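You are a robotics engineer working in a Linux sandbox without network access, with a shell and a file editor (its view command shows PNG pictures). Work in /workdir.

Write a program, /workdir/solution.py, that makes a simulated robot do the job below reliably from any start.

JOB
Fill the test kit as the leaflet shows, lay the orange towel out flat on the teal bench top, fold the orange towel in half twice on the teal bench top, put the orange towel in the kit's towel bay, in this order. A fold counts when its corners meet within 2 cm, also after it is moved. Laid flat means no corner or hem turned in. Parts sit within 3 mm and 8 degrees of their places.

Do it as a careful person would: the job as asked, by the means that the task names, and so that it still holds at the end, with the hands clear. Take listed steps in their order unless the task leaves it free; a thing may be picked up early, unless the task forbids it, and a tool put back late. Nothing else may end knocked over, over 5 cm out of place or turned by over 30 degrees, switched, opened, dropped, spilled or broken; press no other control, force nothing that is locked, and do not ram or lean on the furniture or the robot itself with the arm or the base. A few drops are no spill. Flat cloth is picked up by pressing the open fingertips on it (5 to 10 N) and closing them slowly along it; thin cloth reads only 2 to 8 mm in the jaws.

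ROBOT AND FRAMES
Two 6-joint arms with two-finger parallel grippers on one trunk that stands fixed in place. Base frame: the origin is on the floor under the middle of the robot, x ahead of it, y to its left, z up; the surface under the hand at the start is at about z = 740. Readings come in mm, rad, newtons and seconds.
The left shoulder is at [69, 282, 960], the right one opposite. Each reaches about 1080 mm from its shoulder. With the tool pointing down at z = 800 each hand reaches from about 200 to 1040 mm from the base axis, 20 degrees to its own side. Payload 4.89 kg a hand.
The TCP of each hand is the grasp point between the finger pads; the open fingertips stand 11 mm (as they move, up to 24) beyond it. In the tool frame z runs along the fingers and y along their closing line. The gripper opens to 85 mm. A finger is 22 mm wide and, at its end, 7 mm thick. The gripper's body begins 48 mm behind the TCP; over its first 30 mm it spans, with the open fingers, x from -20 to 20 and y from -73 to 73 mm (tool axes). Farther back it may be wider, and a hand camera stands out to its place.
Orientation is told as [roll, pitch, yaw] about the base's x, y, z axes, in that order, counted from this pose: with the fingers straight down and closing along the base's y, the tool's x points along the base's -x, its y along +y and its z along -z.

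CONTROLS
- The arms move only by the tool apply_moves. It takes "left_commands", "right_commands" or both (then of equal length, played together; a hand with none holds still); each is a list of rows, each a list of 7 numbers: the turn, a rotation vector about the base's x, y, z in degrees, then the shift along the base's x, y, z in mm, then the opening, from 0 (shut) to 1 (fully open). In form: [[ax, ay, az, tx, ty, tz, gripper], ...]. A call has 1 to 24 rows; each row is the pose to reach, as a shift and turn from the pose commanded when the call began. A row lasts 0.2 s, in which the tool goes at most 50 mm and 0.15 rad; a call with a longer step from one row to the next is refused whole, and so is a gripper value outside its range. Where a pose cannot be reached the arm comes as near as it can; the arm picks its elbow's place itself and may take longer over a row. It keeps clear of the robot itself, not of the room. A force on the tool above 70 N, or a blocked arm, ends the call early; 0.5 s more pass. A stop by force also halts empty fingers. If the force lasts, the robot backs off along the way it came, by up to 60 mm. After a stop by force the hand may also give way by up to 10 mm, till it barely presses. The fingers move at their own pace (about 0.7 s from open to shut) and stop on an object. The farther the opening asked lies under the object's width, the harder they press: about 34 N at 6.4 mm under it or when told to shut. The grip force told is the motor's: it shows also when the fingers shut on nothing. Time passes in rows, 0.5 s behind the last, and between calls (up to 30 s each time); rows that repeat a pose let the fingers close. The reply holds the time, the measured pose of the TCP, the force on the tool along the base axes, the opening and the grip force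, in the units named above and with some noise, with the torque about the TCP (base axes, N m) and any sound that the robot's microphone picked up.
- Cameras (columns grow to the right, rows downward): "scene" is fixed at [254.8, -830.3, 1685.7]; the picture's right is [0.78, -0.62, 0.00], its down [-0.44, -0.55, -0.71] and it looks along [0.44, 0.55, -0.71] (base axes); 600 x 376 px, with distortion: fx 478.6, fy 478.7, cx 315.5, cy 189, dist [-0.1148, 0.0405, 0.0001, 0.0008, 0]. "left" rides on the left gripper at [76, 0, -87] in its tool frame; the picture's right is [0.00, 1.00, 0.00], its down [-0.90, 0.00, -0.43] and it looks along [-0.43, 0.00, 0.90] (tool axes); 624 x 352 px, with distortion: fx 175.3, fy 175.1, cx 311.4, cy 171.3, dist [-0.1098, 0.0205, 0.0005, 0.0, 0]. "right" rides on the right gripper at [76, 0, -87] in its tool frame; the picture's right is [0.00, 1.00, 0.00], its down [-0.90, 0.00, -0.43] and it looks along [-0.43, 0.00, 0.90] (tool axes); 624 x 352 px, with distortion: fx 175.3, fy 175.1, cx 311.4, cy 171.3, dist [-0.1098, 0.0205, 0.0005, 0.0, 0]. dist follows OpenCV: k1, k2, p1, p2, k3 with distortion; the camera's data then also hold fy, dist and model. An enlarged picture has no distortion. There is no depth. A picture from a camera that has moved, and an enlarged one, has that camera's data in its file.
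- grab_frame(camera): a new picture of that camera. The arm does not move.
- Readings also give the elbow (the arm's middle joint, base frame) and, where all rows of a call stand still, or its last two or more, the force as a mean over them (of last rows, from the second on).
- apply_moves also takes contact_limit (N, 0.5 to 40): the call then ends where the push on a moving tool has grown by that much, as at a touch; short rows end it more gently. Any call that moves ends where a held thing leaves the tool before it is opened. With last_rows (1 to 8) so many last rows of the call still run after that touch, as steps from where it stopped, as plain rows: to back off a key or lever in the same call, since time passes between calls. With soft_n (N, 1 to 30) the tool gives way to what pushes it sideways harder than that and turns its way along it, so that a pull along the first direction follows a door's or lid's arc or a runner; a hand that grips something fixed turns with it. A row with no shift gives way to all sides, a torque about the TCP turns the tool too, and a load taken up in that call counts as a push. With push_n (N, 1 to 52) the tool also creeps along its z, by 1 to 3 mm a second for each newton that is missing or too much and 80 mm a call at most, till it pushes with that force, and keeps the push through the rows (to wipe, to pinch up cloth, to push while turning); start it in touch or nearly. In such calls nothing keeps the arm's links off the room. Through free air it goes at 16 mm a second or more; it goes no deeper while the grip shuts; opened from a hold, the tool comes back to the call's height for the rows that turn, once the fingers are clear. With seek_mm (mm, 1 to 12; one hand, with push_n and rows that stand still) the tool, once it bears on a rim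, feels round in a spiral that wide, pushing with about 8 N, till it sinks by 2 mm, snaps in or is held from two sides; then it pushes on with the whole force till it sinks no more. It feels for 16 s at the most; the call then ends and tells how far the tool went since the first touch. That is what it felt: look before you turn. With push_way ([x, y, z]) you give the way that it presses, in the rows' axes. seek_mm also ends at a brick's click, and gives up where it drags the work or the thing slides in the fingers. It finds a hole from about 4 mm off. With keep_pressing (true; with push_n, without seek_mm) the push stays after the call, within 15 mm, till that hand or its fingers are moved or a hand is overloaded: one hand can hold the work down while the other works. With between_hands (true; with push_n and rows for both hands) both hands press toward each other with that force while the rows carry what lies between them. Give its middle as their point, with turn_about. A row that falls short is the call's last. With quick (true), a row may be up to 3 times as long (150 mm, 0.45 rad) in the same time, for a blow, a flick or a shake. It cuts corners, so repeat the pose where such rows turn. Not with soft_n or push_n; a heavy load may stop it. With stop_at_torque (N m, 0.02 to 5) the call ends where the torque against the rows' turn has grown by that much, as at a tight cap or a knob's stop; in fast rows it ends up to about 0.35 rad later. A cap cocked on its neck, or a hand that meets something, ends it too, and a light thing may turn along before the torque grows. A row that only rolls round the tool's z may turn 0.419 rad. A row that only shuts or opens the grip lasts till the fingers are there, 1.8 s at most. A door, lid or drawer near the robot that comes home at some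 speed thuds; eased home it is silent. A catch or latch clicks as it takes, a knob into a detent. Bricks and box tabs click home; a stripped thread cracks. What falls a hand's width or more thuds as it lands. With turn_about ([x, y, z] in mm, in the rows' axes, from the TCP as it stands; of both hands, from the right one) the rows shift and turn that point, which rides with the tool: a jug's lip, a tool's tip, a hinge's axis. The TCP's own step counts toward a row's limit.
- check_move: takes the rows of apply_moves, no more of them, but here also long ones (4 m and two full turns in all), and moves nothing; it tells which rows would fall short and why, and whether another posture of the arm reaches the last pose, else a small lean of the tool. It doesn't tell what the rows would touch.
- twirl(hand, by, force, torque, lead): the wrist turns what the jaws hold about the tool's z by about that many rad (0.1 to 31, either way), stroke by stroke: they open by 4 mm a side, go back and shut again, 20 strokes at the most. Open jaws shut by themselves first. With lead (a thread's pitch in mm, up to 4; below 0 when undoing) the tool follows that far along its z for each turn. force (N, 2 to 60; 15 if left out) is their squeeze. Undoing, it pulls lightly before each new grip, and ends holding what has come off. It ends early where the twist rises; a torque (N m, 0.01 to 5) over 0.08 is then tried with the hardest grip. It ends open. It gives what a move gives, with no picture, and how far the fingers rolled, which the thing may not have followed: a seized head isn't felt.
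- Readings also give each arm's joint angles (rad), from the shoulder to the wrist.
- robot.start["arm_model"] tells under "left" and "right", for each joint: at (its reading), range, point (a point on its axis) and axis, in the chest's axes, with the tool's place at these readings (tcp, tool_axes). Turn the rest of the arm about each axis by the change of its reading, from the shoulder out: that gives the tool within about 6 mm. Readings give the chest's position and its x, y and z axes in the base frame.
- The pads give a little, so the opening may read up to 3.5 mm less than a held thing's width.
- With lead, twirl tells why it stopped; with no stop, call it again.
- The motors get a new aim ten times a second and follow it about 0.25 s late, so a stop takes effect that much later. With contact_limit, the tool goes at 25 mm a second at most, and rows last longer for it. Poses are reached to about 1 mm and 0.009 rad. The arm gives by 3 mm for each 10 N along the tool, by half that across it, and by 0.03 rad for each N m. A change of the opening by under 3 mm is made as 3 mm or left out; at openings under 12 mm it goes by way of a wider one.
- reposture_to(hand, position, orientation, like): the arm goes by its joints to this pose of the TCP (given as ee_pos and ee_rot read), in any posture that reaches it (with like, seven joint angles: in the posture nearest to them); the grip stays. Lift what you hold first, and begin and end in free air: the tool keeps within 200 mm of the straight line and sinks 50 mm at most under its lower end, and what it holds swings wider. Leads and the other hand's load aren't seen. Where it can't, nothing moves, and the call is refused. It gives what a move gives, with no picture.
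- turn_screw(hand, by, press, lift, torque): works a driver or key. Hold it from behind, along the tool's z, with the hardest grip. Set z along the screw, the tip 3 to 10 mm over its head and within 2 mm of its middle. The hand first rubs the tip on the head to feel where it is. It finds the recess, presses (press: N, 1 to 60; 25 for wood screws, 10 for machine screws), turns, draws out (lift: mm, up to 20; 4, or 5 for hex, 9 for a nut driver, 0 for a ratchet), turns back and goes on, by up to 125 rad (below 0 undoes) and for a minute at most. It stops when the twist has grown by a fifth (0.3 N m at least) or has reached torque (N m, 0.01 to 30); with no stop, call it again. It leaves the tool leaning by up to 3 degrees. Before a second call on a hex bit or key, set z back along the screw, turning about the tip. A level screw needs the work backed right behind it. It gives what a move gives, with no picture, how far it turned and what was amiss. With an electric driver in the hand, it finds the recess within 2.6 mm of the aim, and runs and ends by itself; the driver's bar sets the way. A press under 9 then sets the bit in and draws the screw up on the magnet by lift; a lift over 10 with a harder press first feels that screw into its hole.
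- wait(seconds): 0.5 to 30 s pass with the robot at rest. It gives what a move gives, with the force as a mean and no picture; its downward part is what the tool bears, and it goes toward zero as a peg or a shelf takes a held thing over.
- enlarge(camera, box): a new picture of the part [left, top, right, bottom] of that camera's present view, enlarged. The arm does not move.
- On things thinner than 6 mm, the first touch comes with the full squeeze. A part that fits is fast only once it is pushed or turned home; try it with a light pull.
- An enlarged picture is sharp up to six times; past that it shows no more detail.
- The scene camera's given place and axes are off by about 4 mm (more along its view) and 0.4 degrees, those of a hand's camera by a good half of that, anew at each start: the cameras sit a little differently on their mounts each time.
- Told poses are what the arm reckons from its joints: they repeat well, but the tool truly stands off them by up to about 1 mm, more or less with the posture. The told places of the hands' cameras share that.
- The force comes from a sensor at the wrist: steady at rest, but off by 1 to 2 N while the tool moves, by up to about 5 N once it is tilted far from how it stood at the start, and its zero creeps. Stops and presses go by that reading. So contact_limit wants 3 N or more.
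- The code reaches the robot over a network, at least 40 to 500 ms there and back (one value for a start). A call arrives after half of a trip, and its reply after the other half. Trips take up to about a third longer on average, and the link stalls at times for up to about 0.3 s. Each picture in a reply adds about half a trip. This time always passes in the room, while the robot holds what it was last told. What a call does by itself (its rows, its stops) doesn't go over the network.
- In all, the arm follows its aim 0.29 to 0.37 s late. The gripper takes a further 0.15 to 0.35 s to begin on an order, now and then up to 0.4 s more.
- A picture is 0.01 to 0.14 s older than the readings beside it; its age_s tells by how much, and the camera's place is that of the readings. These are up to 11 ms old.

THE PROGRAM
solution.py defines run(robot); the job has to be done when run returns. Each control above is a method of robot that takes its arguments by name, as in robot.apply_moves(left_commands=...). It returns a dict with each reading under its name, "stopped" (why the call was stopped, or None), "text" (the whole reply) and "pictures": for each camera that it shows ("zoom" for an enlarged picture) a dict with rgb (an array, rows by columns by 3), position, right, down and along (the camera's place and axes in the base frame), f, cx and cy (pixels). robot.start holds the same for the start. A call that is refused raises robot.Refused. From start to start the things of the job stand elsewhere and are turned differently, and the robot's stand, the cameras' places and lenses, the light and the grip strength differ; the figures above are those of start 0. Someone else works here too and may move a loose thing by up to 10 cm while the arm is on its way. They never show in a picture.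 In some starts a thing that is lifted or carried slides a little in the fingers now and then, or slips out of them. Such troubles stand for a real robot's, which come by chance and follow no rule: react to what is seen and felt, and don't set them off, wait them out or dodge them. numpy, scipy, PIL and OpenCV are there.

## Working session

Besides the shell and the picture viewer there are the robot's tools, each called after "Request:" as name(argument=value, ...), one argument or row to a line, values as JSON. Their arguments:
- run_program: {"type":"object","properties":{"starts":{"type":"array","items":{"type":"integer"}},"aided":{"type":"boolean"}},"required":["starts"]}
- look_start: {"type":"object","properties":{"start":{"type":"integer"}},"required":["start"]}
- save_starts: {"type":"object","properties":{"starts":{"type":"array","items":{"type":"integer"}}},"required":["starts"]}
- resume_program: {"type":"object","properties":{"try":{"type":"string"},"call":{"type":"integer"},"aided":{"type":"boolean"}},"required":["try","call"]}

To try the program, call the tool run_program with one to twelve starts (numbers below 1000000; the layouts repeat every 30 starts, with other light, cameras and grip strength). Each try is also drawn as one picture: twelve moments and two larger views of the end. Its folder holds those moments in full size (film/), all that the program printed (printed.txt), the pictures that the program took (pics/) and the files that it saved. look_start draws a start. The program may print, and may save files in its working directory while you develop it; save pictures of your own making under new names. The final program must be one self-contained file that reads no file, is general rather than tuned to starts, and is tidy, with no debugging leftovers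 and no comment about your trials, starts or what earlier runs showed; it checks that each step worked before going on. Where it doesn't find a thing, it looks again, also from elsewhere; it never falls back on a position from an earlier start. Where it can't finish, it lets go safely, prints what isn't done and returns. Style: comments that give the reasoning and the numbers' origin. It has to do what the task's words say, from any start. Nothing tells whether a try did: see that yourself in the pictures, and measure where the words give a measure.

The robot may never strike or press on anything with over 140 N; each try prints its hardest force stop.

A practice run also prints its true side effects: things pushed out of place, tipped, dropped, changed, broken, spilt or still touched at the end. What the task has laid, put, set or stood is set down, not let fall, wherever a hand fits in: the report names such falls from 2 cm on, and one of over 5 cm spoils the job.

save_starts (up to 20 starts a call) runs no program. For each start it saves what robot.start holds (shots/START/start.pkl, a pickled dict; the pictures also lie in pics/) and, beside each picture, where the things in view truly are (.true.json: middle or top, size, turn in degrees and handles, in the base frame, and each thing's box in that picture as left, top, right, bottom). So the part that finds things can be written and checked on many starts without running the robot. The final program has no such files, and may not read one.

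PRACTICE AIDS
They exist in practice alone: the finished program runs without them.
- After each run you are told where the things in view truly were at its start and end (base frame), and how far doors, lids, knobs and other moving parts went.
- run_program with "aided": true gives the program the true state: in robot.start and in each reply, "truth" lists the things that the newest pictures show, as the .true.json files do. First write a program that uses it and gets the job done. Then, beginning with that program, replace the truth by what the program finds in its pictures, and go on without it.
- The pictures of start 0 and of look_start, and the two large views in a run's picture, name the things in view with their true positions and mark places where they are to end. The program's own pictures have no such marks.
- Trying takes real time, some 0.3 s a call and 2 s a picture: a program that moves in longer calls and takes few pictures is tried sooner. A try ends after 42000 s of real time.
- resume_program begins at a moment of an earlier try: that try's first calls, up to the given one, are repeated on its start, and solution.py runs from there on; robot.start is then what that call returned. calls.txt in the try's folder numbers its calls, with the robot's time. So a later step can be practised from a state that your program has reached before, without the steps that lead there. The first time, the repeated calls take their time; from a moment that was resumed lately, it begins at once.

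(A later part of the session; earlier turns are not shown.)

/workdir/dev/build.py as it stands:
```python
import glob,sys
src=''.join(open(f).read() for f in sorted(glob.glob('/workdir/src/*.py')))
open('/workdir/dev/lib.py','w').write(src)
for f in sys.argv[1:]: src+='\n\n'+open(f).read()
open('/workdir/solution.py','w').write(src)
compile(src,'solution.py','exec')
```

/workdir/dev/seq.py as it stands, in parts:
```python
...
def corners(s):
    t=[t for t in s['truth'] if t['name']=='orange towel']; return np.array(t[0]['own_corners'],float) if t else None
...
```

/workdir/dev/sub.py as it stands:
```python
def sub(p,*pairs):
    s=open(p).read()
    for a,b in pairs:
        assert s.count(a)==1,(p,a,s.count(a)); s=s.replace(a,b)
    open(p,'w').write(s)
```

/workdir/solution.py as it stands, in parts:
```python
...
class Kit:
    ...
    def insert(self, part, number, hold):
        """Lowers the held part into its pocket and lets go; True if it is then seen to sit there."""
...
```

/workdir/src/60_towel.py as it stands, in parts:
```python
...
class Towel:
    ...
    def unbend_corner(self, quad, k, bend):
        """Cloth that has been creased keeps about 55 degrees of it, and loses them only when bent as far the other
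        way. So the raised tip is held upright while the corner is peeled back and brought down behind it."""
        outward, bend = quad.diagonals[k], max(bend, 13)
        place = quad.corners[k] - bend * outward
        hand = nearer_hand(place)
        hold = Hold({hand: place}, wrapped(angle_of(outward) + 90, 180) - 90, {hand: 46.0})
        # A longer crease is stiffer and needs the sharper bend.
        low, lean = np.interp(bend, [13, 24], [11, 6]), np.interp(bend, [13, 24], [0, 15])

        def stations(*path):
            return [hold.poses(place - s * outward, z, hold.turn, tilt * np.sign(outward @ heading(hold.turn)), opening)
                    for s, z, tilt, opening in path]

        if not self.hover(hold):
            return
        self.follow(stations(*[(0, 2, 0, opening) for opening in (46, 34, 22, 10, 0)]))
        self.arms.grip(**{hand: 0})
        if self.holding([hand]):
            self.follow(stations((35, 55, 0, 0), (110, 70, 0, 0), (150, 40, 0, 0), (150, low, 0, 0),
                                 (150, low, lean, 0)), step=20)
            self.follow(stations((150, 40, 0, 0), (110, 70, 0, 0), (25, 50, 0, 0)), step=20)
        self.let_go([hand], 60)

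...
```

```bash
cd /workdir; grep -E "pic|raised_from ->|unbend_corner|observe ->|short|reach" runs/041_start216/log.txt | cut -c1-170 | head -60
```

```text
  #2 pic0 right [[320, 23, 747], [607, 7, 750], [625, 299, 741], [336, 313, 759]] open 1.0 top 759.0
observe -> ('S', 0.967, [469.8, 161.5], ('Q', [297.0, 292.0, 293.0, 295.0], [3.5, 4.0, 1.1, 3.1], 2.9))
unbend_corner ('Q', [297.0, 292.0, 293.0, 295.0], [3.5, 4.0, 1.1, 3.1], 2.9) 2 13 
  #11 pic1 right [[321, 22, 747], [610, 4, 744], [627, 297, 741], [340, 310, 760]] open 1.0 top 760.0
observe -> ('S', 0.969, [472.4, 158.6], ('Q', [295.0, 295.0, 295.0, 293.0], [3.4, 3.5, 2.8, 3.5], 2.6))
  #13 pic2 right [[321, 22, 747], [610, 4, 744], [627, 297, 741], [340, 310, 760]] open 1.0 top 760.0
observe -> ('S', 0.97, [472.3, 158.9], ('Q', [295.0, 295.0, 296.0, 293.0], [3.1, 3.3, 3.1, 3.4], 2.6))
  #15 pic3 left [[321, 22, 747], [610, 4, 744], [627, 297, 741], [340, 310, 760]] open 1.0 top 760.0
raised_from -> 21.62
unbend_corner ('Q', [295.0, 295.0, 296.0, 293.0], [3.1, 3.3, 3.1, 3.4], 2.6) 0 21.62 
  #24 pic4 right [[315, 29, 747], [603, 11, 744], [621, 303, 741], [331, 320, 750]] open 1.0 top 750.0
observe -> ('S', 0.97, [465.9, 166.4], ('Q', [297.0, 293.0, 294.0, 296.0], [6.0, 3.3, 2.9, 2.9], 3.9))
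  #26 pic5 left [[315, 29, 747], [603, 11, 744], [621, 303, 741], [331, 320, 750]] open 1.0 top 750.0
raised_from -> 15.43
unbend_corner ('Q', [297.0, 293.0, 294.0, 296.0], [6.0, 3.3, 2.9, 2.9], 3.9) 0 15.43 
  #35 pic6 right [[307, 38, 747], [595, 20, 744], [614, 312, 741], [324, 330, 748]] open 1.0 top 748.0
observe -> ('S', 0.971, [458.2, 175.3], ('Q', [297.0, 293.0, 294.0, 296.0], [5.3, 3.2, 3.2, 2.5], 3.0))
  #37 pic7 left [[307, 38, 747], [595, 20, 744], [614, 312, 741], [324, 330, 748]] open 1.0 top 748.0
raised_from -> 0.0
  #40 pic8 left [[307, 38, 747], [595, 20, 744], [614, 312, 741], [324, 330, 748]] open 1.0 top 748.0
raised_from -> 0.0
  #42 pic9 left [[307, 38, 747], [595, 20, 744], [614, 312, 741], [324, 330, 748]] open 1.0 top 748.0
raised_from -> 0.0
  #52 pic10 left [[468, 205, 741], [474, 209, 746], [477, 503, 741], [482, 498, 741]] open 0.52 top 757.0
observe -> ('S', 0.498, [407.2, 357.9], ('Q', [149.0, 300.0, 149.0, 300.0], [2.5, 5.8, 5.4, 12.2], 9.0))
pick_up ('Q', [149.0, 300.0, 149.0, 300.0], [2.5, 5.8, 5.4, 12.2], 9.0) 90 31.0 12.0 1.5 
  #60 pic11 left [[482, 306, 741], [487, 310, 746], [476, 598, 728], [480, 593, 726]] open 0.52 top 757.0
observe -> ('S', 0.491, [413.0, 453.3], ('Q', [292.0, 148.0, 298.0, 150.0], [4.8, 5.2, 11.9, 2.9], 8.7))
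pick_up -> [('Q', [292.0, 148.0, 298.0, 150.0], [4.8, 5.2, 11.9, 2.9], 8.7), [420.2, 587.1], -267.93]
  #68 pic12 left [[482, 306, 741], [487, 310, 747], [479, 462, 875], [472, 492, 860]] open 0.32 top 875.0
  #73 pic13 left [[480, 297, 741], [485, 300, 744], [482, 293, 745], [487, 306, 758]] open 0.27 top 772.0
observe -> ('S', 0.253, [418.2, 372.2], ('Q', [154.0, 154.0, 149.0, 146.0], [4.2, 2.3, 9.9, 9.6], 7.2))
  #75 pic14 right [[480, 297, 741], [485, 300, 744], [482, 293, 745], [487, 306, 758]] open 0.27 top 772.0
pick_up ('Q', [154.0, 154.0, 149.0, 146.0], [4.2, 2.3, 9.9, 9.6], 7.2) -90 34.0 -15.0 3.1 
  #83 pic15 left [[359, 607, 727], [354, 607, 735], [356, 613, 734], [351, 605, 752]] open 0.26 top 763.0
observe -> ('S', 0.26, [421.4, 534.4], ('Q', [153.0, 151.0, 153.0, 153.0], [8.3, 4.0, 3.0, 2.6], 2.5))
pick_up -> [('Q', [153.0, 151.0, 153.0, 153.0], [8.3, 4.0, 3.0, 2.6], 2.5), [409.0, 587.1], 86.97]
  #96 pic16 right [[510, -264, 745], [503, -266, 748], [503, -265, 750], [498, -279, 763]] open 0.26 top 775.0
observe -> ('S', 0.259, [571.1, -340.8], ('Q', [155.0, 150.0, 155.0, 150.0], [8.3, 3.3, 3.5, 3.0], 2.8))
  #98 pic17 right [[510, -264, 745], [503, -266, 748], [503, -265, 750], [498, -279, 763]] open 0.26 top 775.0
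  #100 pic18 right [[510, -264, 745], [503, -266, 748], [503, -265, 750], [498, -279, 763]] open 0.26 top 775.0
observe -> ('S', 0.272, [572.5, -340.7], ('Q', [158.0, 154.0, 159.0, 154.0], [8.9, 3.6, 3.6, 3.0], 3.1))
  #112 pic19 right [[502, 85, 743], [488, 92, 741], [414, 77, 743], [425, 203, 744]] open 0.4 top 773.0
observe -> ('S', 0.388, [496.7, 157.7], ('Q', [214.0, 220.0, 212.0, 135.0], [11.2, 36.2, 28.6, 3.5], 28.9))
  #124 pic20 right [[524, -170, 765], [568, -32, 746], [320, -163, 741], [456, 45, 741]] open 0.46 top 775.0
observe -> ('S', 0.449, [485.2, -91.1], ('Q', [119.0, 187.0, 310.0, 236.0], [2.9, 1.7, 14.7, 8.7], 15.9))
  #136 pic21 right [[367, -89, 750], [334, -6, 741], [599, 81, 742], [624, -173, 741]] open 0.73 top 763.0
observe -> ('S', 0.7, [482.2, -54.0], ('Q', [240.0, 285.0, 192.0, 300.0], [6.8, 11.2, 1.1, 22.6], 19.1))
  #148 pic22 right [[319, 4, 741], [329, 260, 741], [603, 295, 741], [611, 10, 741]] open 0.98 top 754.0
observe -> ('S', 0.94, [460.1, 147.1], ('Q', [287.0, 294.0, 292.0, 292.0], [2.2, 3.7, 7.5, 20.3], 16.4))
  #154 pic23 right [[286, 37, 734], [298, 292, 740], [570, 328, 741], [576, 41, 741]] open 0.98 top 750.0
observe -> ('S', 0.94, [425.6, 180.3], ('Q', [288.0, 290.0, 293.0, 293.0], [2.2, 2.8, 7.2, 21.0], 14.3))
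```

```bash
cd /workdir
python3 - <<'EOF'
import cv2,numpy as np,glob
F=sorted(glob.glob('runs/041_start216/pics/*_zoom.png'))
def crop(f,b): im=cv2.imread(f); return cv2.resize(im[b[1]:b[3],b[0]:b[2]],(520,291))
ims=[crop(F[5],(150,80,474,262)),crop(F[7],(150,80,474,262)),crop(F[10],(150,40,474,222)),crop(F[13],(190,60,434,197)),crop(F[15],(190,60,434,197)),crop(F[16],(190,60,434,197))]
cv2.imwrite('out/a.png',np.vstack([np.hstack(ims[:3]),np.hstack(ims[3:6])]))
EOF
```

```text
(no output)
```

View /workdir/out/a.png

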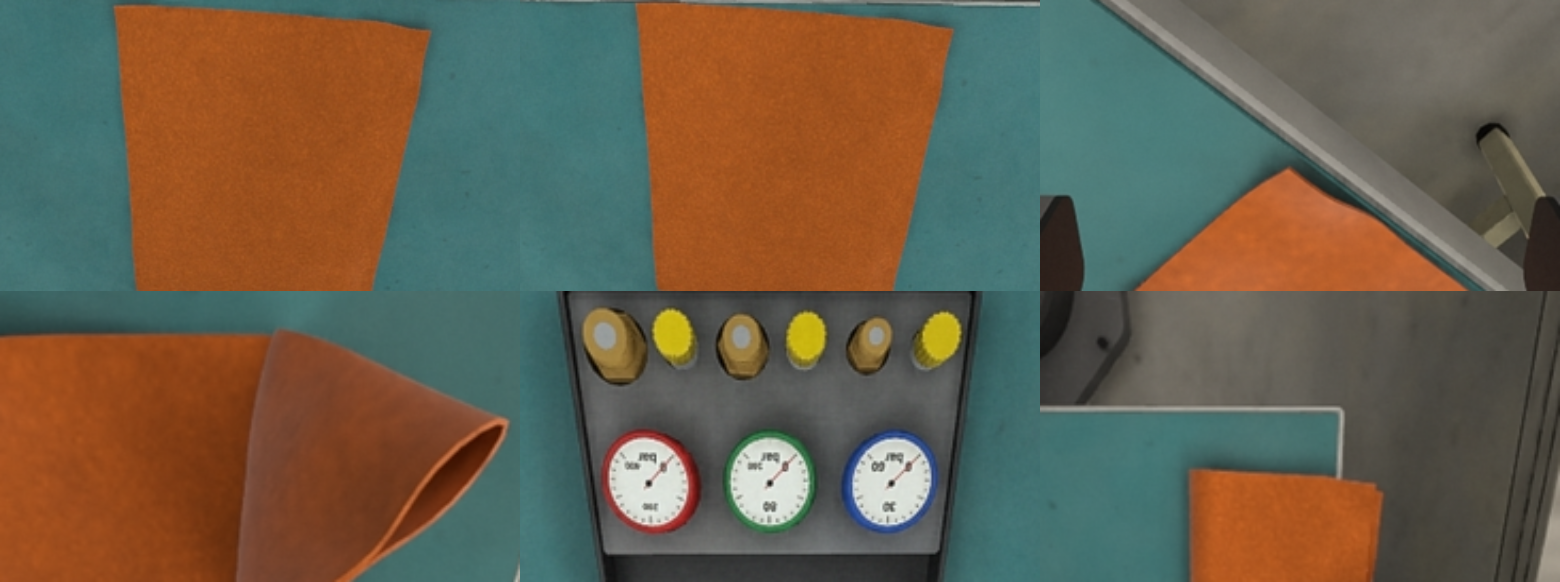

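```bash
cd /workdir; python3 - <<'EOF'
import cv2,numpy as np,glob
F=sorted(glob.glob('runs/041_start216/pics/*_zoom.png'))[1:]
def crop(f,b): im=cv2.imread(f); return cv2.resize(im[b[1]:b[3],b[0]:b[2]],(520,291))
ims=[crop(F[5],(150,80,474,262)),crop(F[7],(150,80,474,262)),crop(F[10],(150,100,474,282)),crop(F[13],(190,130,434,267)),crop(F[15],(190,130,434,267)),crop(F[16],(190,130,434,267))]
cv2.imwrite('out/a.png',np.vstack([np.hstack(ims[:3]),np.hstack(ims[3:6])]))
EOF
```

```text
(no output)
```

View /workdir/out/a.png

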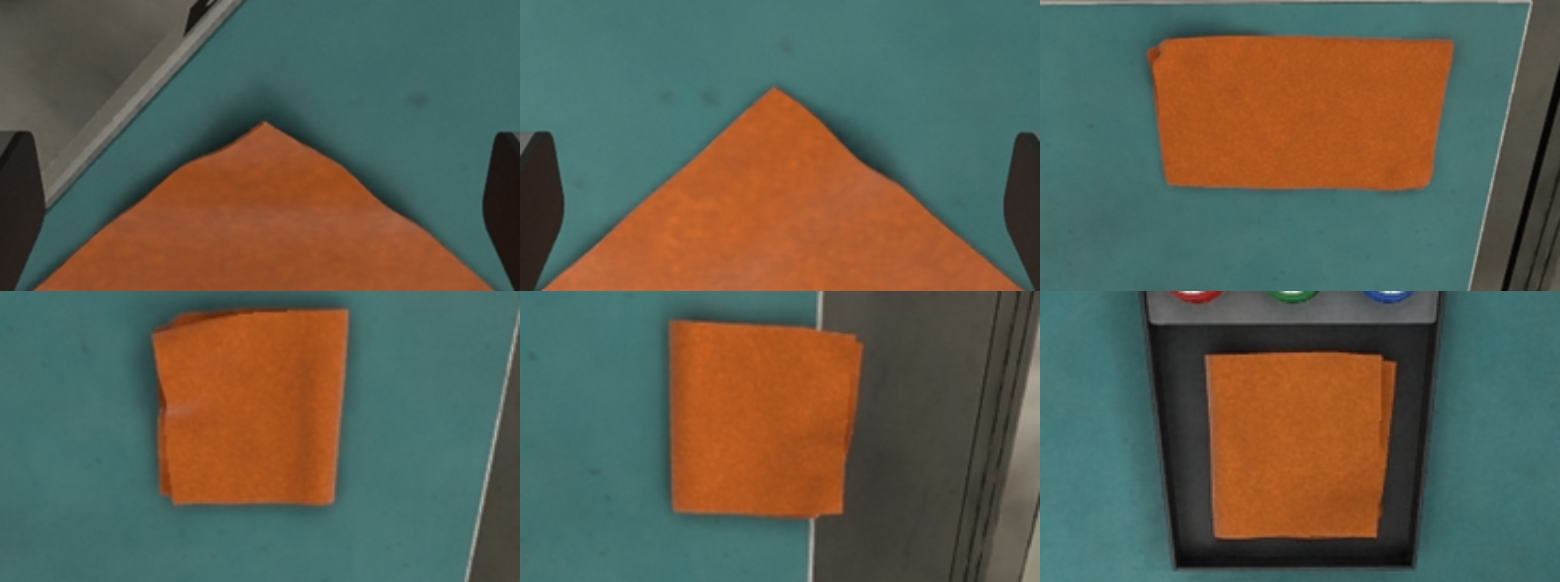

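```bash
cd /workdir; python3 - <<'EOF'
import sys; sys.path.insert(0,'/workdir/dev')
from sub import sub
sub('/workdir/src/60_towel.py',
('''        outward, bend = quad.diagonals[k], max(bend, 13)
        place = quad.corners[k] - bend * outward
''','''        # The crease has to stay just outside of the jaws. A long one is stiffer and needs the sharper bend.
        inset, height, low, lean = (max(bend, 25), 3.2, 6, 15) if bend > 17 else (14, 2, 10, 0)
        outward = quad.diagonals[k]
        place = quad.corners[k] - inset * outward
'''),
('''        # A longer crease is stiffer and needs the sharper bend.
        low, lean = np.interp(bend, [13, 24], [11, 6]), np.interp(bend, [13, 24], [0, 15])
''',''),
('[(0, 2, 0, opening) for opening in (46','[(0, height, 0, opening) for opening in (46'))
EOF
python3 dev/build.py; awk 'length>120' solution.py; python3 dev/mock2.py | tail -3; python3 dev/mock3.py | tail -1; cp solution.py dev/solution_042.py
```

```text
The towel lies folded in its bay.
Not done: these pockets of the kit are empty: red, green, blue, large, medium, small, coupling, coupling, coupling.
mock time 164 state 5
mock time 506 state 0
```

Request:
run_program(
  starts=[224,225,226,227,228,229,230,231,232,233,234,235],
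)

```text
start 224: the program ran to its end; ended at 487 s after 240 calls; force stops 0; side effects: none; picture: runs/042_start224/film.png
truly, at the start (base frame, mm): blue test gauge middle [617.0, -20.0, 755.0], turned 45.0 degrees; green test gauge middle [806.0, -93.0, 755.0], turned 109.0 degrees; red test gauge middle [723.0, -100.0, 755.0], turned 18.0 degrees; small test adapter middle [653.0, 92.0, 756.0], turned 95.0 degrees; test coupling middle [660.0, 140.0, 758.0], turned 137.0 degrees; medium test adapter middle [538.0, -102.0, 756.0], turned -68.0 degrees; test coupling middle [570.0, 86.0, 758.0], turned 11.0 degrees; large test adapter middle [529.0, -43.0, 756.0], turned -166.0 degrees; test coupling middle [478.0, 90.0, 758.0], turned 5.0 degrees; orange towel middle [575.0, 312.0, 756.0], its own corners [[628.0, 316.0, 741.0], [689.0, 271.0, 750.0], [478.0, 305.0, 741.0], [533.0, 398.0, 747.0]], 30% lying open; teal bench top top [750.0, 30.0, 740.0], turned -90.0 degrees; kit's towel bay top [672.0, -295.0, 744.0], turned -90.0 degrees; test kit case middle [608.0, -295.0, 754.0], turned -90.0 degrees; test kit leaflet middle [969.0, -65.0, 873.0], turned -86.0 degrees
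truly, at the end (base frame, mm): blue test gauge middle [538.0, -228.0, 767.0], turned -88.0 degrees; green test gauge middle [538.0, -295.0, 767.0], turned -91.0 degrees; red test gauge middle [538.0, -363.0, 767.0], turned -90.0 degrees; small test adapter middle [473.0, -243.0, 768.0], turned 89.0 degrees; test coupling middle [473.0, -210.0, 770.0], turned 137.0 degrees; medium test adapter middle [473.0, -310.0, 768.0], turned -90.0 degrees; test coupling middle [473.0, -343.0, 770.0], turned 11.0 degrees; large test adapter middle [473.0, -377.0, 768.0], turned -150.0 degrees; test coupling middle [472.0, -277.0, 770.0], turned 5.0 degrees; orange towel middle [670.0, -296.0, 748.0], its own corners [[604.0, -223.0, 751.0], [600.0, -228.0, 747.0], [604.0, -228.0, 745.0], [602.0, -229.0, 754.0]], 27% lying open; teal bench top top [750.0, 30.0, 740.0], turned -90.0 degrees; kit's towel bay top [672.0, -295.0, 744.0], turned -90.0 degrees; test kit case middle [608.0, -295.0, 754.0], turned -90.0 degrees; test kit leaflet middle [969.0, -65.0, 873.0], turned -86.0 degrees
The towel lies folded in its bay.
The kit is full.

start 225: the program ran to its end; ended at 452 s after 235 calls; force stops 0; side effects: none; picture: runs/042_start225/film.png
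truly, at the start (base frame, mm): blue test gauge middle [536.0, -30.0, 755.0], turned 47.0 degrees; green test gauge middle [625.0, -132.0, 755.0], turned 149.0 degrees; red test gauge middle [540.0, -194.0, 755.0], turned -18.0 degrees; small test adapter middle [592.0, -256.0, 756.0], turned -91.0 degrees; test coupling middle [699.0, -297.0, 758.0], turned -70.0 degrees; medium test adapter middle [547.0, -272.0, 756.0], turned 77.0 degrees; test coupling middle [698.0, -179.0, 758.0], turned 156.0 degrees; large test adapter middle [766.0, -149.0, 756.0], turned 170.0 degrees; test coupling middle [705.0, -128.0, 758.0], turned 130.0 degrees; orange towel middle [584.0, 161.0, 754.0], its own corners [[639.0, 150.0, 741.0], [686.0, 97.0, 744.0], [500.0, 177.0, 741.0], [582.0, 249.0, 767.0]], 33% lying open; teal bench top top [750.0, -120.0, 740.0], turned -90.0 degrees; kit's towel bay top [672.0, -445.0, 744.0], turned -90.0 degrees; test kit case middle [608.0, -445.0, 754.0], turned -90.0 degrees
truly, at the end (base frame, mm): blue test gauge middle [538.0, -377.0, 767.0], turned -87.0 degrees; green test gauge middle [538.0, -445.0, 767.0], turned -93.0 degrees; red test gauge middle [538.0, -512.0, 767.0], turned -90.0 degrees; small test adapter middle [472.0, -393.0, 768.0], turned -90.0 degrees; test coupling middle [473.0, -492.0, 770.0], turned -69.0 degrees; medium test adapter middle [472.0, -460.0, 768.0], turned 89.0 degrees; test coupling middle [473.0, -427.0, 770.0], turned 157.0 degrees; large test adapter middle [473.0, -527.0, 768.0], turned -152.0 degrees; test coupling middle [473.0, -360.0, 770.0], turned 130.0 degrees; orange towel middle [671.0, -438.0, 748.0], its own corners [[600.0, -368.0, 749.0], [601.0, -369.0, 747.0], [603.0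, -366.0, 745.0], [601.0, -377.0, 751.0]], 27% lying open; teal bench top top [750.0, -120.0, 740.0], turned -90.0 degrees; kit's towel bay top [673.0, -444.0, 744.0], turned -90.0 degrees; test kit case middle [609.0, -444.0, 754.0], turned -90.0 degrees
The towel lies folded in its bay.
The kit is full.

start 226: the program ran to its end; ended at 622 s after 268 calls; force stops 0; side effects: none; picture: runs/042_start226/film.png
truly, at the start (base frame, mm): blue test gauge middle [645.0, 38.0, 755.0], turned -42.0 degrees; green test gauge middle [547.0, -166.0, 755.0], turned 48.0 degrees; red test gauge middle [534.0, 26.0, 755.0], turned -108.0 degrees; small test adapter middle [637.0, -92.0, 756.0], turned 103.0 degrees; test coupling middle [507.0, -98.0, 758.0], turned -44.0 degrees; medium test adapter middle [472.0, -148.0, 756.0], turned 157.0 degrees; test coupling middle [616.0, -172.0, 758.0], turned -44.0 degrees; large test adapter middle [770.0, -78.0, 756.0], turned 65.0 degrees; test coupling middle [672.0, -189.0, 758.0], turned -27.0 degrees; orange towel middle [530.0, 191.0, 751.0], its own corners [[589.0, 204.0, 741.0], [652.0, 159.0, 744.0], [440.0, 160.0, 741.0], [393.0, 281.0, 741.0]], 43% lying open; teal bench top top [700.0, -70.0, 740.0], turned -90.0 degrees; kit's towel bay top [622.0, -395.0, 744.0], turned -90.0 degrees; test kit case middle [558.0, -395.0, 754.0], turned -90.0 degrees; test kit leaflet middle [924.0, -36.0, 873.0], turned -91.0 degrees
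truly, at the end (base frame, mm): blue test gauge middle [486.0, -328.0, 767.0], turned -85.0 degrees; green test gauge middle [487.0, -395.0, 767.0], turned -88.0 degrees; red test gauge middle [487.0, -464.0, 767.0], turned -90.0 degrees; small test adapter middle [422.0, -343.0, 768.0], turned 90.0 degrees; test coupling middle [422.0, -312.0, 770.0], turned -43.0 degrees; medium test adapter middle [422.0, -410.0, 768.0], turned 151.0 degrees; test coupling middle [422.0, -444.0, 770.0], turned -43.0 degrees; large test adapter middle [422.0, -478.0, 768.0], turned 91.0 degrees; test coupling middle [422.0, -378.0, 770.0], turned -27.0 degrees; orange towel middle [617.0, -388.0, 748.0], its own corners [[548.0, -317.0, 754.0], [550.0, -315.0, 748.0], [551.0, -314.0, 745.0], [544.0, -328.0, 753.0]], 26% lying open; teal bench top top [700.0, -70.0, 740.0], turned -90.0 degrees; kit's towel bay top [622.0, -395.0, 744.0], turned -90.0 degrees; test kit case middle [558.0, -395.0, 754.0], turned -90.0 degrees
The towel lies folded in its bay.
The kit is full.

start 227: the program ran to its end; ended at 463 s after 229 calls; force stops 0; side effects: none; picture: runs/042_start227/film.png
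truly, at the start (base frame, mm): blue test gauge middle [618.0, -99.0, 755.0], turned -22.0 degrees; green test gauge middle [466.0, -49.0, 755.0], turned -100.0 degrees; red test gauge middle [719.0, -109.0, 755.0], turned -52.0 degrees; small test adapter middle [697.0, -37.0, 756.0], turned -98.0 degrees; test coupling middle [505.0, -145.0, 758.0], turned 154.0 degrees; medium test adapter middle [667.0, 24.0, 756.0], turned 166.0 degrees; test coupling middle [553.0, 77.0, 758.0], turned 134.0 degrees; large test adapter middle [625.0, 121.0, 756.0], turned -161.0 degrees; test coupling middle [741.0, -31.0, 758.0], turned 154.0 degrees; orange towel middle [547.0, 290.0, 753.0], its own corners [[613.0, 325.0, 741.0], [653.0, 243.0, 754.0], [456.0, 255.0, 741.0], [522.0, 376.0, 749.0]], 39% lying open; teal bench top top [750.0, 30.0, 740.0], turned -90.0 degrees; kit's towel bay top [672.0, -295.0, 744.0], turned -90.0 degrees; test kit case middle [608.0, -295.0, 754.0], turned -90.0 degrees
truly, at the end (base frame, mm): blue test gauge middle [537.0, -228.0, 767.0], turned -88.0 degrees; green test gauge middle [538.0, -295.0, 767.0], turned -85.0 degrees; red test gauge middle [537.0, -364.0, 767.0], turned -90.0 degrees; small test adapter middle [472.0, -244.0, 768.0], turned -90.0 degrees; test coupling middle [472.0, -344.0, 770.0], turned 155.0 degrees; medium test adapter middle [472.0, -311.0, 768.0], turned 153.0 degrees; test coupling middle [472.0, -211.0, 770.0], turned 136.0 degrees; large test adapter middle [472.0, -377.0, 768.0], turned -151.0 degrees; test coupling middle [472.0, -277.0, 770.0], turned 154.0 degrees; orange towel middle [669.0, -296.0, 748.0], its own corners [[600.0, -223.0, 747.0], [602.0, -228.0, 745.0], [599.0, -230.0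, 752.0], [599.0, -227.0, 748.0]], 27% lying open; teal bench top top [750.0, 30.0, 740.0], turned -90.0 degrees; kit's towel bay top [672.0, -295.0, 744.0], turned -90.0 degrees; test kit case middle [608.0, -295.0, 754.0], turned -90.0 degrees; test kit leaflet middle [926.0, -72.0, 873.0], turned -91.0 degrees
The towel lies folded in its bay.
The kit is full.

start 228: the program ran to its end; ended at 783 s after 320 calls; force stops 0; side effects: none; picture: runs/042_start228/film.png
truly, at the start (base frame, mm): blue test gauge middle [388.0, -113.0, 755.0], turned -93.0 degrees; green test gauge middle [548.0, -173.0, 755.0], turned 61.0 degrees; red test gauge middle [659.0, -105.0, 755.0], turned 109.0 degrees; small test adapter middle [561.0, -33.0, 756.0], turned -85.0 degrees; test coupling middle [403.0, -211.0, 758.0], turned -67.0 degrees; medium test adapter middle [621.0, -192.0, 756.0], turned -150.0 degrees; test coupling middle [564.0, -100.0, 758.0], turned 10.0 degrees; large test adapter middle [657.0, 47.0, 756.0], turned 133.0 degrees; test coupling middle [448.0, -135.0, 758.0], turned -153.0 degrees; orange towel middle [521.0, 178.0, 757.0], its own corners [[574.0, 196.0, 741.0], [628.0, 152.0, 747.0], [436.0, 155.0, 741.0], [508.0, 251.0, 775.0]], 31% lying open; teal bench top top [650.0, -70.0, 740.0], turned -90.0 degrees; kit's towel bay top [572.0, -395.0, 744.0], turned -90.0 degrees; test kit case middle [508.0, -395.0, 754.0], turned -90.0 degrees; test kit leaflet middle [860.0, -178.0, 873.0], turned -88.0 degrees
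truly, at the end (base frame, mm): blue test gauge middle [437.0, -326.0, 767.0], turned -89.0 degrees; green test gauge middle [437.0, -396.0, 767.0], turned -88.0 degrees; red test gauge middle [437.0, -463.0, 767.0], turned -89.0 degrees; small test adapter middle [373.0, -344.0, 768.0], turned -89.0 degrees; test coupling middle [373.0, -443.0, 770.0], turned -67.0 degrees; medium test adapter middle [372.0, -410.0, 768.0], turned -150.0 degrees; test coupling middle [372.0, -311.0, 770.0], turned 10.0 degrees; large test adapter middle [372.0, -477.0, 768.0], turned 150.0 degrees; test coupling middle [372.0, -378.0, 770.0], turned -153.0 degrees; orange towel middle [567.0, -387.0, 748.0], its own corners [[499.0, -316.0, 755.0], [499.0, -316.0, 753.0], [502.0, -318.0, 745.0], [501.0, -324.0, 754.0]], 27% lying open; teal bench top top [650.0, -70.0, 740.0], turned -90.0 degrees; kit's towel bay top [572.0, -395.0, 744.0], turned -90.0 degrees; test kit case middle [508.0, -395.0, 754.0], turned -90.0 degrees; test kit leaflet middle [860.0, -178.0, 873.0], turned -88.0 degrees
The towel lies folded in its bay.
The kit is full.

start 229: the program ran to its end; ended at 1015 s after 475 calls; force stops 0; side effects: none; picture: runs/042_start229/film.png
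truly, at the start (base frame, mm): blue test gauge middle [650.0, -148.0, 755.0], turned 31.0 degrees; green test gauge middle [760.0, -87.0, 755.0], turned -123.0 degrees; red test gauge middle [642.0, 13.0, 755.0], turned -114.0 degrees; small test adapter middle [597.0, 88.0, 756.0], turned 130.0 degrees; test coupling middle [679.0, -68.0, 758.0], turned 130.0 degrees; medium test adapter middle [513.0, -36.0, 756.0], turned -78.0 degrees; test coupling middle [505.0, -171.0, 758.0], turned 90.0 degrees; large test adapter middle [395.0, -49.0, 756.0], turned -72.0 degrees; test coupling middle [601.0, -73.0, 758.0], turned 60.0 degrees; orange towel middle [541.0, 178.0, 753.0], its own corners [[597.0, 203.0, 741.0], [659.0, 167.0, 748.0], [469.0, 152.0, 741.0], [417.0, 250.0, 741.0]], 36% lying open; teal bench top top [700.0, -20.0, 740.0], turned -90.0 degrees; kit's towel bay top [622.0, -345.0, 744.0], turned -90.0 degrees; test kit case middle [558.0, -345.0, 754.0], turned -90.0 degrees; test kit leaflet middle [920.0, -138.0, 873.0], turned -89.0 degrees
truly, at the end (base frame, mm): blue test gauge middle [487.0, -277.0, 767.0], turned -89.0 degrees; green test gauge middle [487.0, -344.0, 767.0], turned -91.0 degrees; red test gauge middle [487.0, -414.0, 767.0], turned -90.0 degrees; small test adapter middle [421.0, -294.0, 768.0], turned 150.0 degrees; test coupling middle [422.0, -262.0, 770.0], turned 130.0 degrees; medium test adapter middle [422.0, -361.0, 768.0], turned -90.0 degrees; test coupling middle [422.0, -394.0, 770.0], turned 90.0 degrees; large test adapter middle [422.0, -428.0, 768.0], turned -89.0 degrees; test coupling middle [421.0, -328.0, 770.0], turned 121.0 degrees; orange towel middle [619.0, -340.0, 748.0], its own corners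 [[554.0, -270.0, 756.0], [551.0, -267.0, 746.0], [554.0, -269.0, 745.0], [551.0, -278.0, 760.0]], 27% lying open; teal bench top top [700.0, -20.0, 740.0], turned -90.0 degrees; kit's towel bay top [622.0, -345.0, 744.0], turned -90.0 degrees; test kit case middle [558.0, -345.0, 754.0], turned -90.0 degrees; test kit leaflet middle [920.0, -138.0, 873.0], turned -89.0 degrees
The towel lies folded in its bay.
The kit is full.

start 230: the program ran to its end; ended at 599 s after 284 calls; force stops 0; side effects: none; picture: runs/042_start230/film.png
truly, at the start (base frame, mm): blue test gauge middle [741.0, -88.0, 755.0], turned 89.0 degrees; green test gauge middle [602.0, 37.0, 755.0], turned 68.0 degrees; red test gauge middle [580.0, -116.0, 755.0], turned 87.0 degrees; small test adapter middle [441.0, -38.0, 756.0], turned 174.0 degrees; test coupling middle [469.0, 149.0, 758.0], turned -14.0 degrees; medium test adapter middle [511.0, -113.0, 756.0], turned 41.0 degrees; test coupling middle [534.0, 79.0, 758.0], turned 1.0 degrees; large test adapter middle [566.0, 122.0, 756.0], turned -80.0 degrees; test coupling middle [474.0, 108.0, 758.0], turned -133.0 degrees; orange towel middle [542.0, 295.0, 753.0], its own corners [[602.0, 315.0, 741.0], [641.0, 255.0, 772.0], [460.0, 253.0, 741.0], [425.0, 397.0, 741.0]], 41% lying open; teal bench top top [700.0, 30.0, 740.0], turned -90.0 degrees; kit's towel bay top [622.0, -295.0, 744.0], turned -90.0 degrees; test kit case middle [558.0, -295.0, 754.0], turned -90.0 degrees; test kit leaflet middle [913.0, -40.0, 873.0], turned -92.0 degrees
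truly, at the end (base frame, mm): blue test gauge middle [488.0, -232.0, 767.0], turned -92.0 degrees; green test gauge middle [489.0, -300.0, 767.0], turned -90.0 degrees; red test gauge middle [488.0, -370.0, 767.0], turned -89.0 degrees; small test adapter middle [422.0, -249.0, 768.0], turned -157.0 degrees; test coupling middle [423.0, -216.0, 770.0], turned -15.0 degrees; medium test adapter middle [423.0, -315.0, 768.0], turned 31.0 degrees; test coupling middle [423.0, -349.0, 770.0], turned 1.0 degrees; large test adapter middle [424.0, -383.0, 768.0], turned -90.0 degrees; test coupling middle [423.0, -283.0, 770.0], turned -131.0 degrees; orange towel middle [619.0, -303.0, 748.0], its own corners [[552.0, -228.0, 747.0], [555.0, -233.0, 745.0], [555.0, -232.0, 750.0], [556.0, -229.0, 748.0]], 27% lying open; teal bench top top [700.0, 30.0, 740.0], turned -90.0 degrees; kit's towel bay top [623.0, -301.0, 744.0], turned -90.0 degrees; test kit case middle [559.0, -301.0, 754.0], turned -90.0 degrees
The towel lies folded in its bay.
The kit is full.

start 231: the program ran to its end; ended at 581 s after 294 calls; force stops 0; side effects: none; picture: runs/042_start231/film.png
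truly, at the start (base frame, mm): blue test gauge middle [493.0, 3.0, 755.0], turned -103.0 degrees; green test gauge middle [611.0, -31.0, 755.0], turned -89.0 degrees; red test gauge middle [784.0, 40.0, 755.0], turned -125.0 degrees; small test adapter middle [655.0, 164.0, 756.0], turned -105.0 degrees; test coupling middle [723.0, -28.0, 758.0], turned 9.0 degrees; medium test adapter middle [708.0, -136.0, 756.0], turned 102.0 degrees; test coupling middle [688.0, -80.0, 758.0], turned -13.0 degrees; large test adapter middle [644.0, 68.0, 756.0], turned -64.0 degrees; test coupling middle [505.0, 128.0, 758.0], turned 52.0 degrees; orange towel middle [593.0, 290.0, 755.0], its own corners [[645.0, 312.0, 741.0], [699.0, 249.0, 743.0], [484.0, 272.0, 741.0], [598.0, 368.0, 747.0]], 31% lying open; teal bench top top [750.0, 30.0, 740.0], turned -90.0 degrees; kit's towel bay top [672.0, -295.0, 744.0], turned -90.0 degrees; test kit case middle [608.0, -295.0, 754.0], turned -90.0 degrees
truly, at the end (base frame, mm): blue test gauge middle [537.0, -226.0, 767.0], turned -92.0 degrees; green test gauge middle [538.0, -294.0, 767.0], turned -94.0 degrees; red test gauge middle [536.0, -362.0, 767.0], turned -94.0 degrees; small test adapter middle [473.0, -243.0, 768.0], turned -92.0 degrees; test coupling middle [472.0, -277.0, 770.0], turned 9.0 degrees; medium test adapter middle [472.0, -309.0, 768.0], turned 91.0 degrees; test coupling middle [472.0, -343.0, 770.0], turned 3.0 degrees; large test adapter middle [473.0, -376.0, 768.0], turned -91.0 degrees; test coupling middle [472.0, -211.0, 770.0], turned 52.0 degrees; orange towel middle [670.0, -292.0, 750.0], its own corners [[602.0, -216.0, 747.0], [599.0, -224.0, 746.0], [609.0, -218.0, 745.0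], [602.0, -228.0, 752.0]], 26% lying open; teal bench top top [750.0, 30.0, 740.0], turned -90.0 degrees; kit's towel bay top [672.0, -295.0, 744.0], turned -90.0 degrees; test kit case middle [608.0, -295.0, 754.0], turned -90.0 degrees; test kit leaflet middle [958.0, -80.0, 873.0], turned -84.0 degrees
The towel lies folded in its bay.
The kit is full.

start 232: the program ran to its end; ended at 1609 s after 675 calls; force stops 0; side effects: none; picture: runs/042_start232/film.png
truly, at the start (base frame, mm): blue test gauge middle [451.0, 51.0, 755.0], turned 83.0 degrees; green test gauge middle [622.0, 42.0, 755.0], turned -82.0 degrees; red test gauge middle [417.0, -82.0, 755.0], turned -111.0 degrees; small test adapter middle [546.0, -117.0, 756.0], turned -30.0 degrees; test coupling middle [609.0, -23.0, 758.0], turned -7.0 degrees; medium test adapter middle [506.0, 113.0, 756.0], turned -177.0 degrees; test coupling middle [698.0, 7.0, 758.0], turned 89.0 degrees; large test adapter middle [581.0, 139.0, 756.0], turned -146.0 degrees; test coupling middle [484.0, -125.0, 758.0], turned -73.0 degrees; orange towel middle [554.0, 281.0, 754.0], its own corners [[602.0, 308.0, 741.0], [664.0, 272.0, 752.0], [468.0, 220.0, 741.0], [534.0, 356.0, 750.0]], 34% lying open; teal bench top top [700.0, 30.0, 740.0], turned -90.0 degrees; kit's towel bay top [622.0, -295.0, 744.0], turned -90.0 degrees; test kit case middle [558.0, -295.0, 754.0], turned -90.0 degrees; test kit leaflet middle [925.0, -143.0, 873.0], turned -87.0 degrees
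truly, at the end (base frame, mm): blue test gauge middle [487.0, -241.0, 767.0], turned -89.0 degrees; green test gauge middle [485.0, -308.0, 767.0], turned -93.0 degrees; red test gauge middle [486.0, -376.0, 767.0], turned -93.0 degrees; small test adapter middle [422.0, -256.0, 768.0], turned -32.0 degrees; test coupling middle [421.0, -289.0, 770.0], turned 44.0 degrees; medium test adapter middle [421.0, -323.0, 768.0], turned -149.0 degrees; test coupling middle [423.0, -223.0, 770.0], turned 88.0 degrees; large test adapter middle [420.0, -389.0, 768.0], turned -151.0 degrees; test coupling middle [421.0, -356.0, 770.0], turned -73.0 degrees; orange towel middle [487.0, 424.0, 745.0], its own corners [[552.0, 348.0, 744.0], [552.0, 362.0, 752.0], [555.0, 355.0, 746.0], [555.0, 358.0, 747.0]], 26% lying open; teal bench top top [700.0, 30.0, 740.0], turned -90.0 degrees; kit's towel bay top [621.0, -310.0, 744.0], turned -90.0 degrees; test kit case middle [557.0, -309.0, 754.0], turned -90.0 degrees
Not done: the towel is not stowed. What stopped the work: the towel is not folded neatly and stowed.
The kit is full.

start 233: the program ran to its end; ended at 483 s after 246 calls; force stops 0; side effects: none; picture: runs/042_start233/film.png
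truly, at the start (base frame, mm): blue test gauge middle [717.0, 43.0, 755.0], turned 93.0 degrees; green test gauge middle [794.0, -233.0, 755.0], turned -23.0 degrees; red test gauge middle [745.0, -139.0, 755.0], turned 50.0 degrees; small test adapter middle [594.0, 27.0, 756.0], turned 160.0 degrees; test coupling middle [633.0, -158.0, 758.0], turned 30.0 degrees; medium test adapter middle [661.0, -104.0, 756.0], turned 41.0 degrees; test coupling middle [586.0, -27.0, 758.0], turned 2.0 degrees; large test adapter middle [457.0, -136.0, 756.0], turned -91.0 degrees; test coupling middle [615.0, -210.0, 758.0], turned -174.0 degrees; orange towel middle [630.0, 195.0, 755.0], its own corners [[684.0, 212.0, 741.0], [739.0, 153.0, 742.0], [552.0, 203.0, 741.0], [617.0, 268.0, 757.0]], 33% lying open; teal bench top top [750.0, -70.0, 740.0], turned -90.0 degrees; kit's towel bay top [672.0, -395.0, 744.0], turned -90.0 degrees; test kit case middle [608.0, -395.0, 754.0], turned -90.0 degrees
truly, at the end (base frame, mm): blue test gauge middle [536.0, -327.0, 767.0], turned -90.0 degrees; green test gauge middle [536.0, -395.0, 767.0], turned -88.0 degrees; red test gauge middle [536.0, -464.0, 767.0], turned -89.0 degrees; small test adapter middle [471.0, -344.0, 768.0], turned 150.0 degrees; test coupling middle [472.0, -378.0, 770.0], turned 29.0 degrees; medium test adapter middle [471.0, -411.0, 768.0], turned 31.0 degrees; test coupling middle [472.0, -312.0, 770.0], turned 6.0 degrees; large test adapter middle [472.0, -478.0, 768.0], turned -89.0 degrees; test coupling middle [472.0, -444.0, 770.0], turned -174.0 degrees; orange towel middle [667.0, -392.0, 747.0], its own corners [[596.0, -318.0, 747.0], [598.0, -322.0, 745.0], [602.0, -327.0,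 750.0], [600.0, -319.0, 748.0]], 27% lying open; teal bench top top [750.0, -70.0, 740.0], turned -90.0 degrees; kit's towel bay top [672.0, -395.0, 744.0], turned -90.0 degrees; test kit case middle [608.0, -395.0, 754.0], turned -90.0 degrees; test kit leaflet middle [961.0, -172.0, 873.0], turned -88.0 degrees
The towel lies folded in its bay.
The kit is full.

start 234: the program ran to its end; ended at 486 s after 236 calls; force stops 0; side effects: none; picture: runs/042_start234/film.png
truly, at the start (base frame, mm): blue test gauge middle [478.0, -119.0, 755.0], turned 145.0 degrees; green test gauge middle [703.0, -165.0, 755.0], turned -103.0 degrees; red test gauge middle [634.0, 53.0, 755.0], turned 87.0 degrees; small test adapter middle [571.0, -114.0, 756.0], turned -166.0 degrees; test coupling middle [529.0, 2.0, 758.0], turned 83.0 degrees; medium test adapter middle [360.0, -94.0, 756.0], turned 47.0 degrees; test coupling middle [555.0, -160.0, 758.0], turned 51.0 degrees; large test adapter middle [335.0, -247.0, 756.0], turned 175.0 degrees; test coupling middle [381.0, -142.0, 758.0], turned 54.0 degrees; orange towel middle [508.0, 194.0, 756.0], its own corners [[560.0, 216.0, 741.0], [606.0, 147.0, 752.0], [403.0, 174.0, 741.0], [533.0, 276.0, 758.0]], 32% lying open; teal bench top top [650.0, -70.0, 740.0], turned -90.0 degrees; kit's towel bay top [572.0, -395.0, 744.0], turned -90.0 degrees; test kit case middle [508.0, -395.0, 754.0], turned -90.0 degrees
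truly, at the end (base frame, mm): blue test gauge middle [436.0, -327.0, 767.0], turned -91.0 degrees; green test gauge middle [437.0, -396.0, 767.0], turned -92.0 degrees; red test gauge middle [437.0, -464.0, 767.0], turned -88.0 degrees; small test adapter middle [373.0, -343.0, 768.0], turned -150.0 degrees; test coupling middle [372.0, -312.0, 770.0], turned 83.0 degrees; medium test adapter middle [372.0, -410.0, 768.0], turned 25.0 degrees; test coupling middle [372.0, -378.0, 770.0], turned 50.0 degrees; large test adapter middle [372.0, -478.0, 768.0], turned -152.0 degrees; test coupling middle [372.0, -444.0, 770.0], turned 53.0 degrees; orange towel middle [568.0, -394.0, 748.0], its own corners [[501.0, -322.0, 745.0], [496.0, -329.0, 745.0], [499.0, -328.0, 749.0], [500.0, -323.0, 747.0]], 27% lying open; teal bench top top [650.0, -70.0, 740.0], turned -90.0 degrees; kit's towel bay top [572.0, -395.0, 744.0], turned -90.0 degrees; test kit case middle [508.0, -395.0, 754.0], turned -90.0 degrees; test kit leaflet middle [877.0, -199.0, 873.0], turned -91.0 degrees
The towel lies folded in its bay.
The kit is full.

start 235: the program ran to its end; ended at 553 s after 293 calls; force stops 0; side effects: none; picture: runs/042_start235/film.png
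truly, at the start (base frame, mm): blue test gauge middle [516.0, -34.0, 755.0], turned -99.0 degrees; green test gauge middle [421.0, 14.0, 755.0], turned 86.0 degrees; red test gauge middle [625.0, -67.0, 755.0], turned -142.0 degrees; small test adapter middle [692.0, -116.0, 756.0], turned 11.0 degrees; test coupling middle [432.0, -48.0, 758.0], turned 21.0 degrees; medium test adapter middle [554.0, -135.0, 756.0], turned 21.0 degrees; test coupling middle [724.0, -59.0, 758.0], turned 123.0 degrees; large test adapter middle [669.0, 67.0, 756.0], turned 102.0 degrees; test coupling middle [722.0, -198.0, 758.0], turned 53.0 degrees; orange towel middle [523.0, 238.0, 757.0], its own corners [[567.0, 284.0, 741.0], [629.0, 237.0, 770.0], [461.0, 193.0, 741.0], [479.0, 315.0, 744.0]], 30% lying open; teal bench top top [650.0, -20.0, 740.0], turned -90.0 degrees; kit's towel bay top [572.0, -345.0, 744.0], turned -90.0 degrees; test kit case middle [508.0, -345.0, 754.0], turned -90.0 degrees; test kit leaflet middle [865.0, -103.0, 873.0], turned -92.0 degrees
truly, at the end (base frame, mm): blue test gauge middle [437.0, -278.0, 767.0], turned -92.0 degrees; green test gauge middle [437.0, -346.0, 767.0], turned -87.0 degrees; red test gauge middle [437.0, -413.0, 767.0], turned -93.0 degrees; small test adapter middle [372.0, -293.0, 768.0], turned 29.0 degrees; test coupling middle [372.0, -394.0, 770.0], turned -64.0 degrees; medium test adapter middle [371.0, -360.0, 768.0], turned 30.0 degrees; test coupling middle [372.0, -261.0, 770.0], turned 122.0 degrees; large test adapter middle [372.0, -428.0, 768.0], turned 93.0 degrees; test coupling middle [372.0, -328.0, 770.0], turned 50.0 degrees; orange towel middle [570.0, -339.0, 748.0], its own corners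 [[504.0, -269.0, 745.0], [501.0, -276.0, 753.0], [502.0, -266.0, 753.0], [500.0, -268.0, 748.0]], 27% lying open; teal bench top top [650.0, -20.0, 740.0], turned -90.0 degrees; kit's towel bay top [572.0, -345.0, 744.0], turned -90.0 degrees; test kit case middle [508.0, -345.0, 754.0], turned -90.0 degrees; test kit leaflet middle [865.0, -103.0, 873.0], turned -92.0 degrees
The towel lies folded in its bay.
The kit is full.
```

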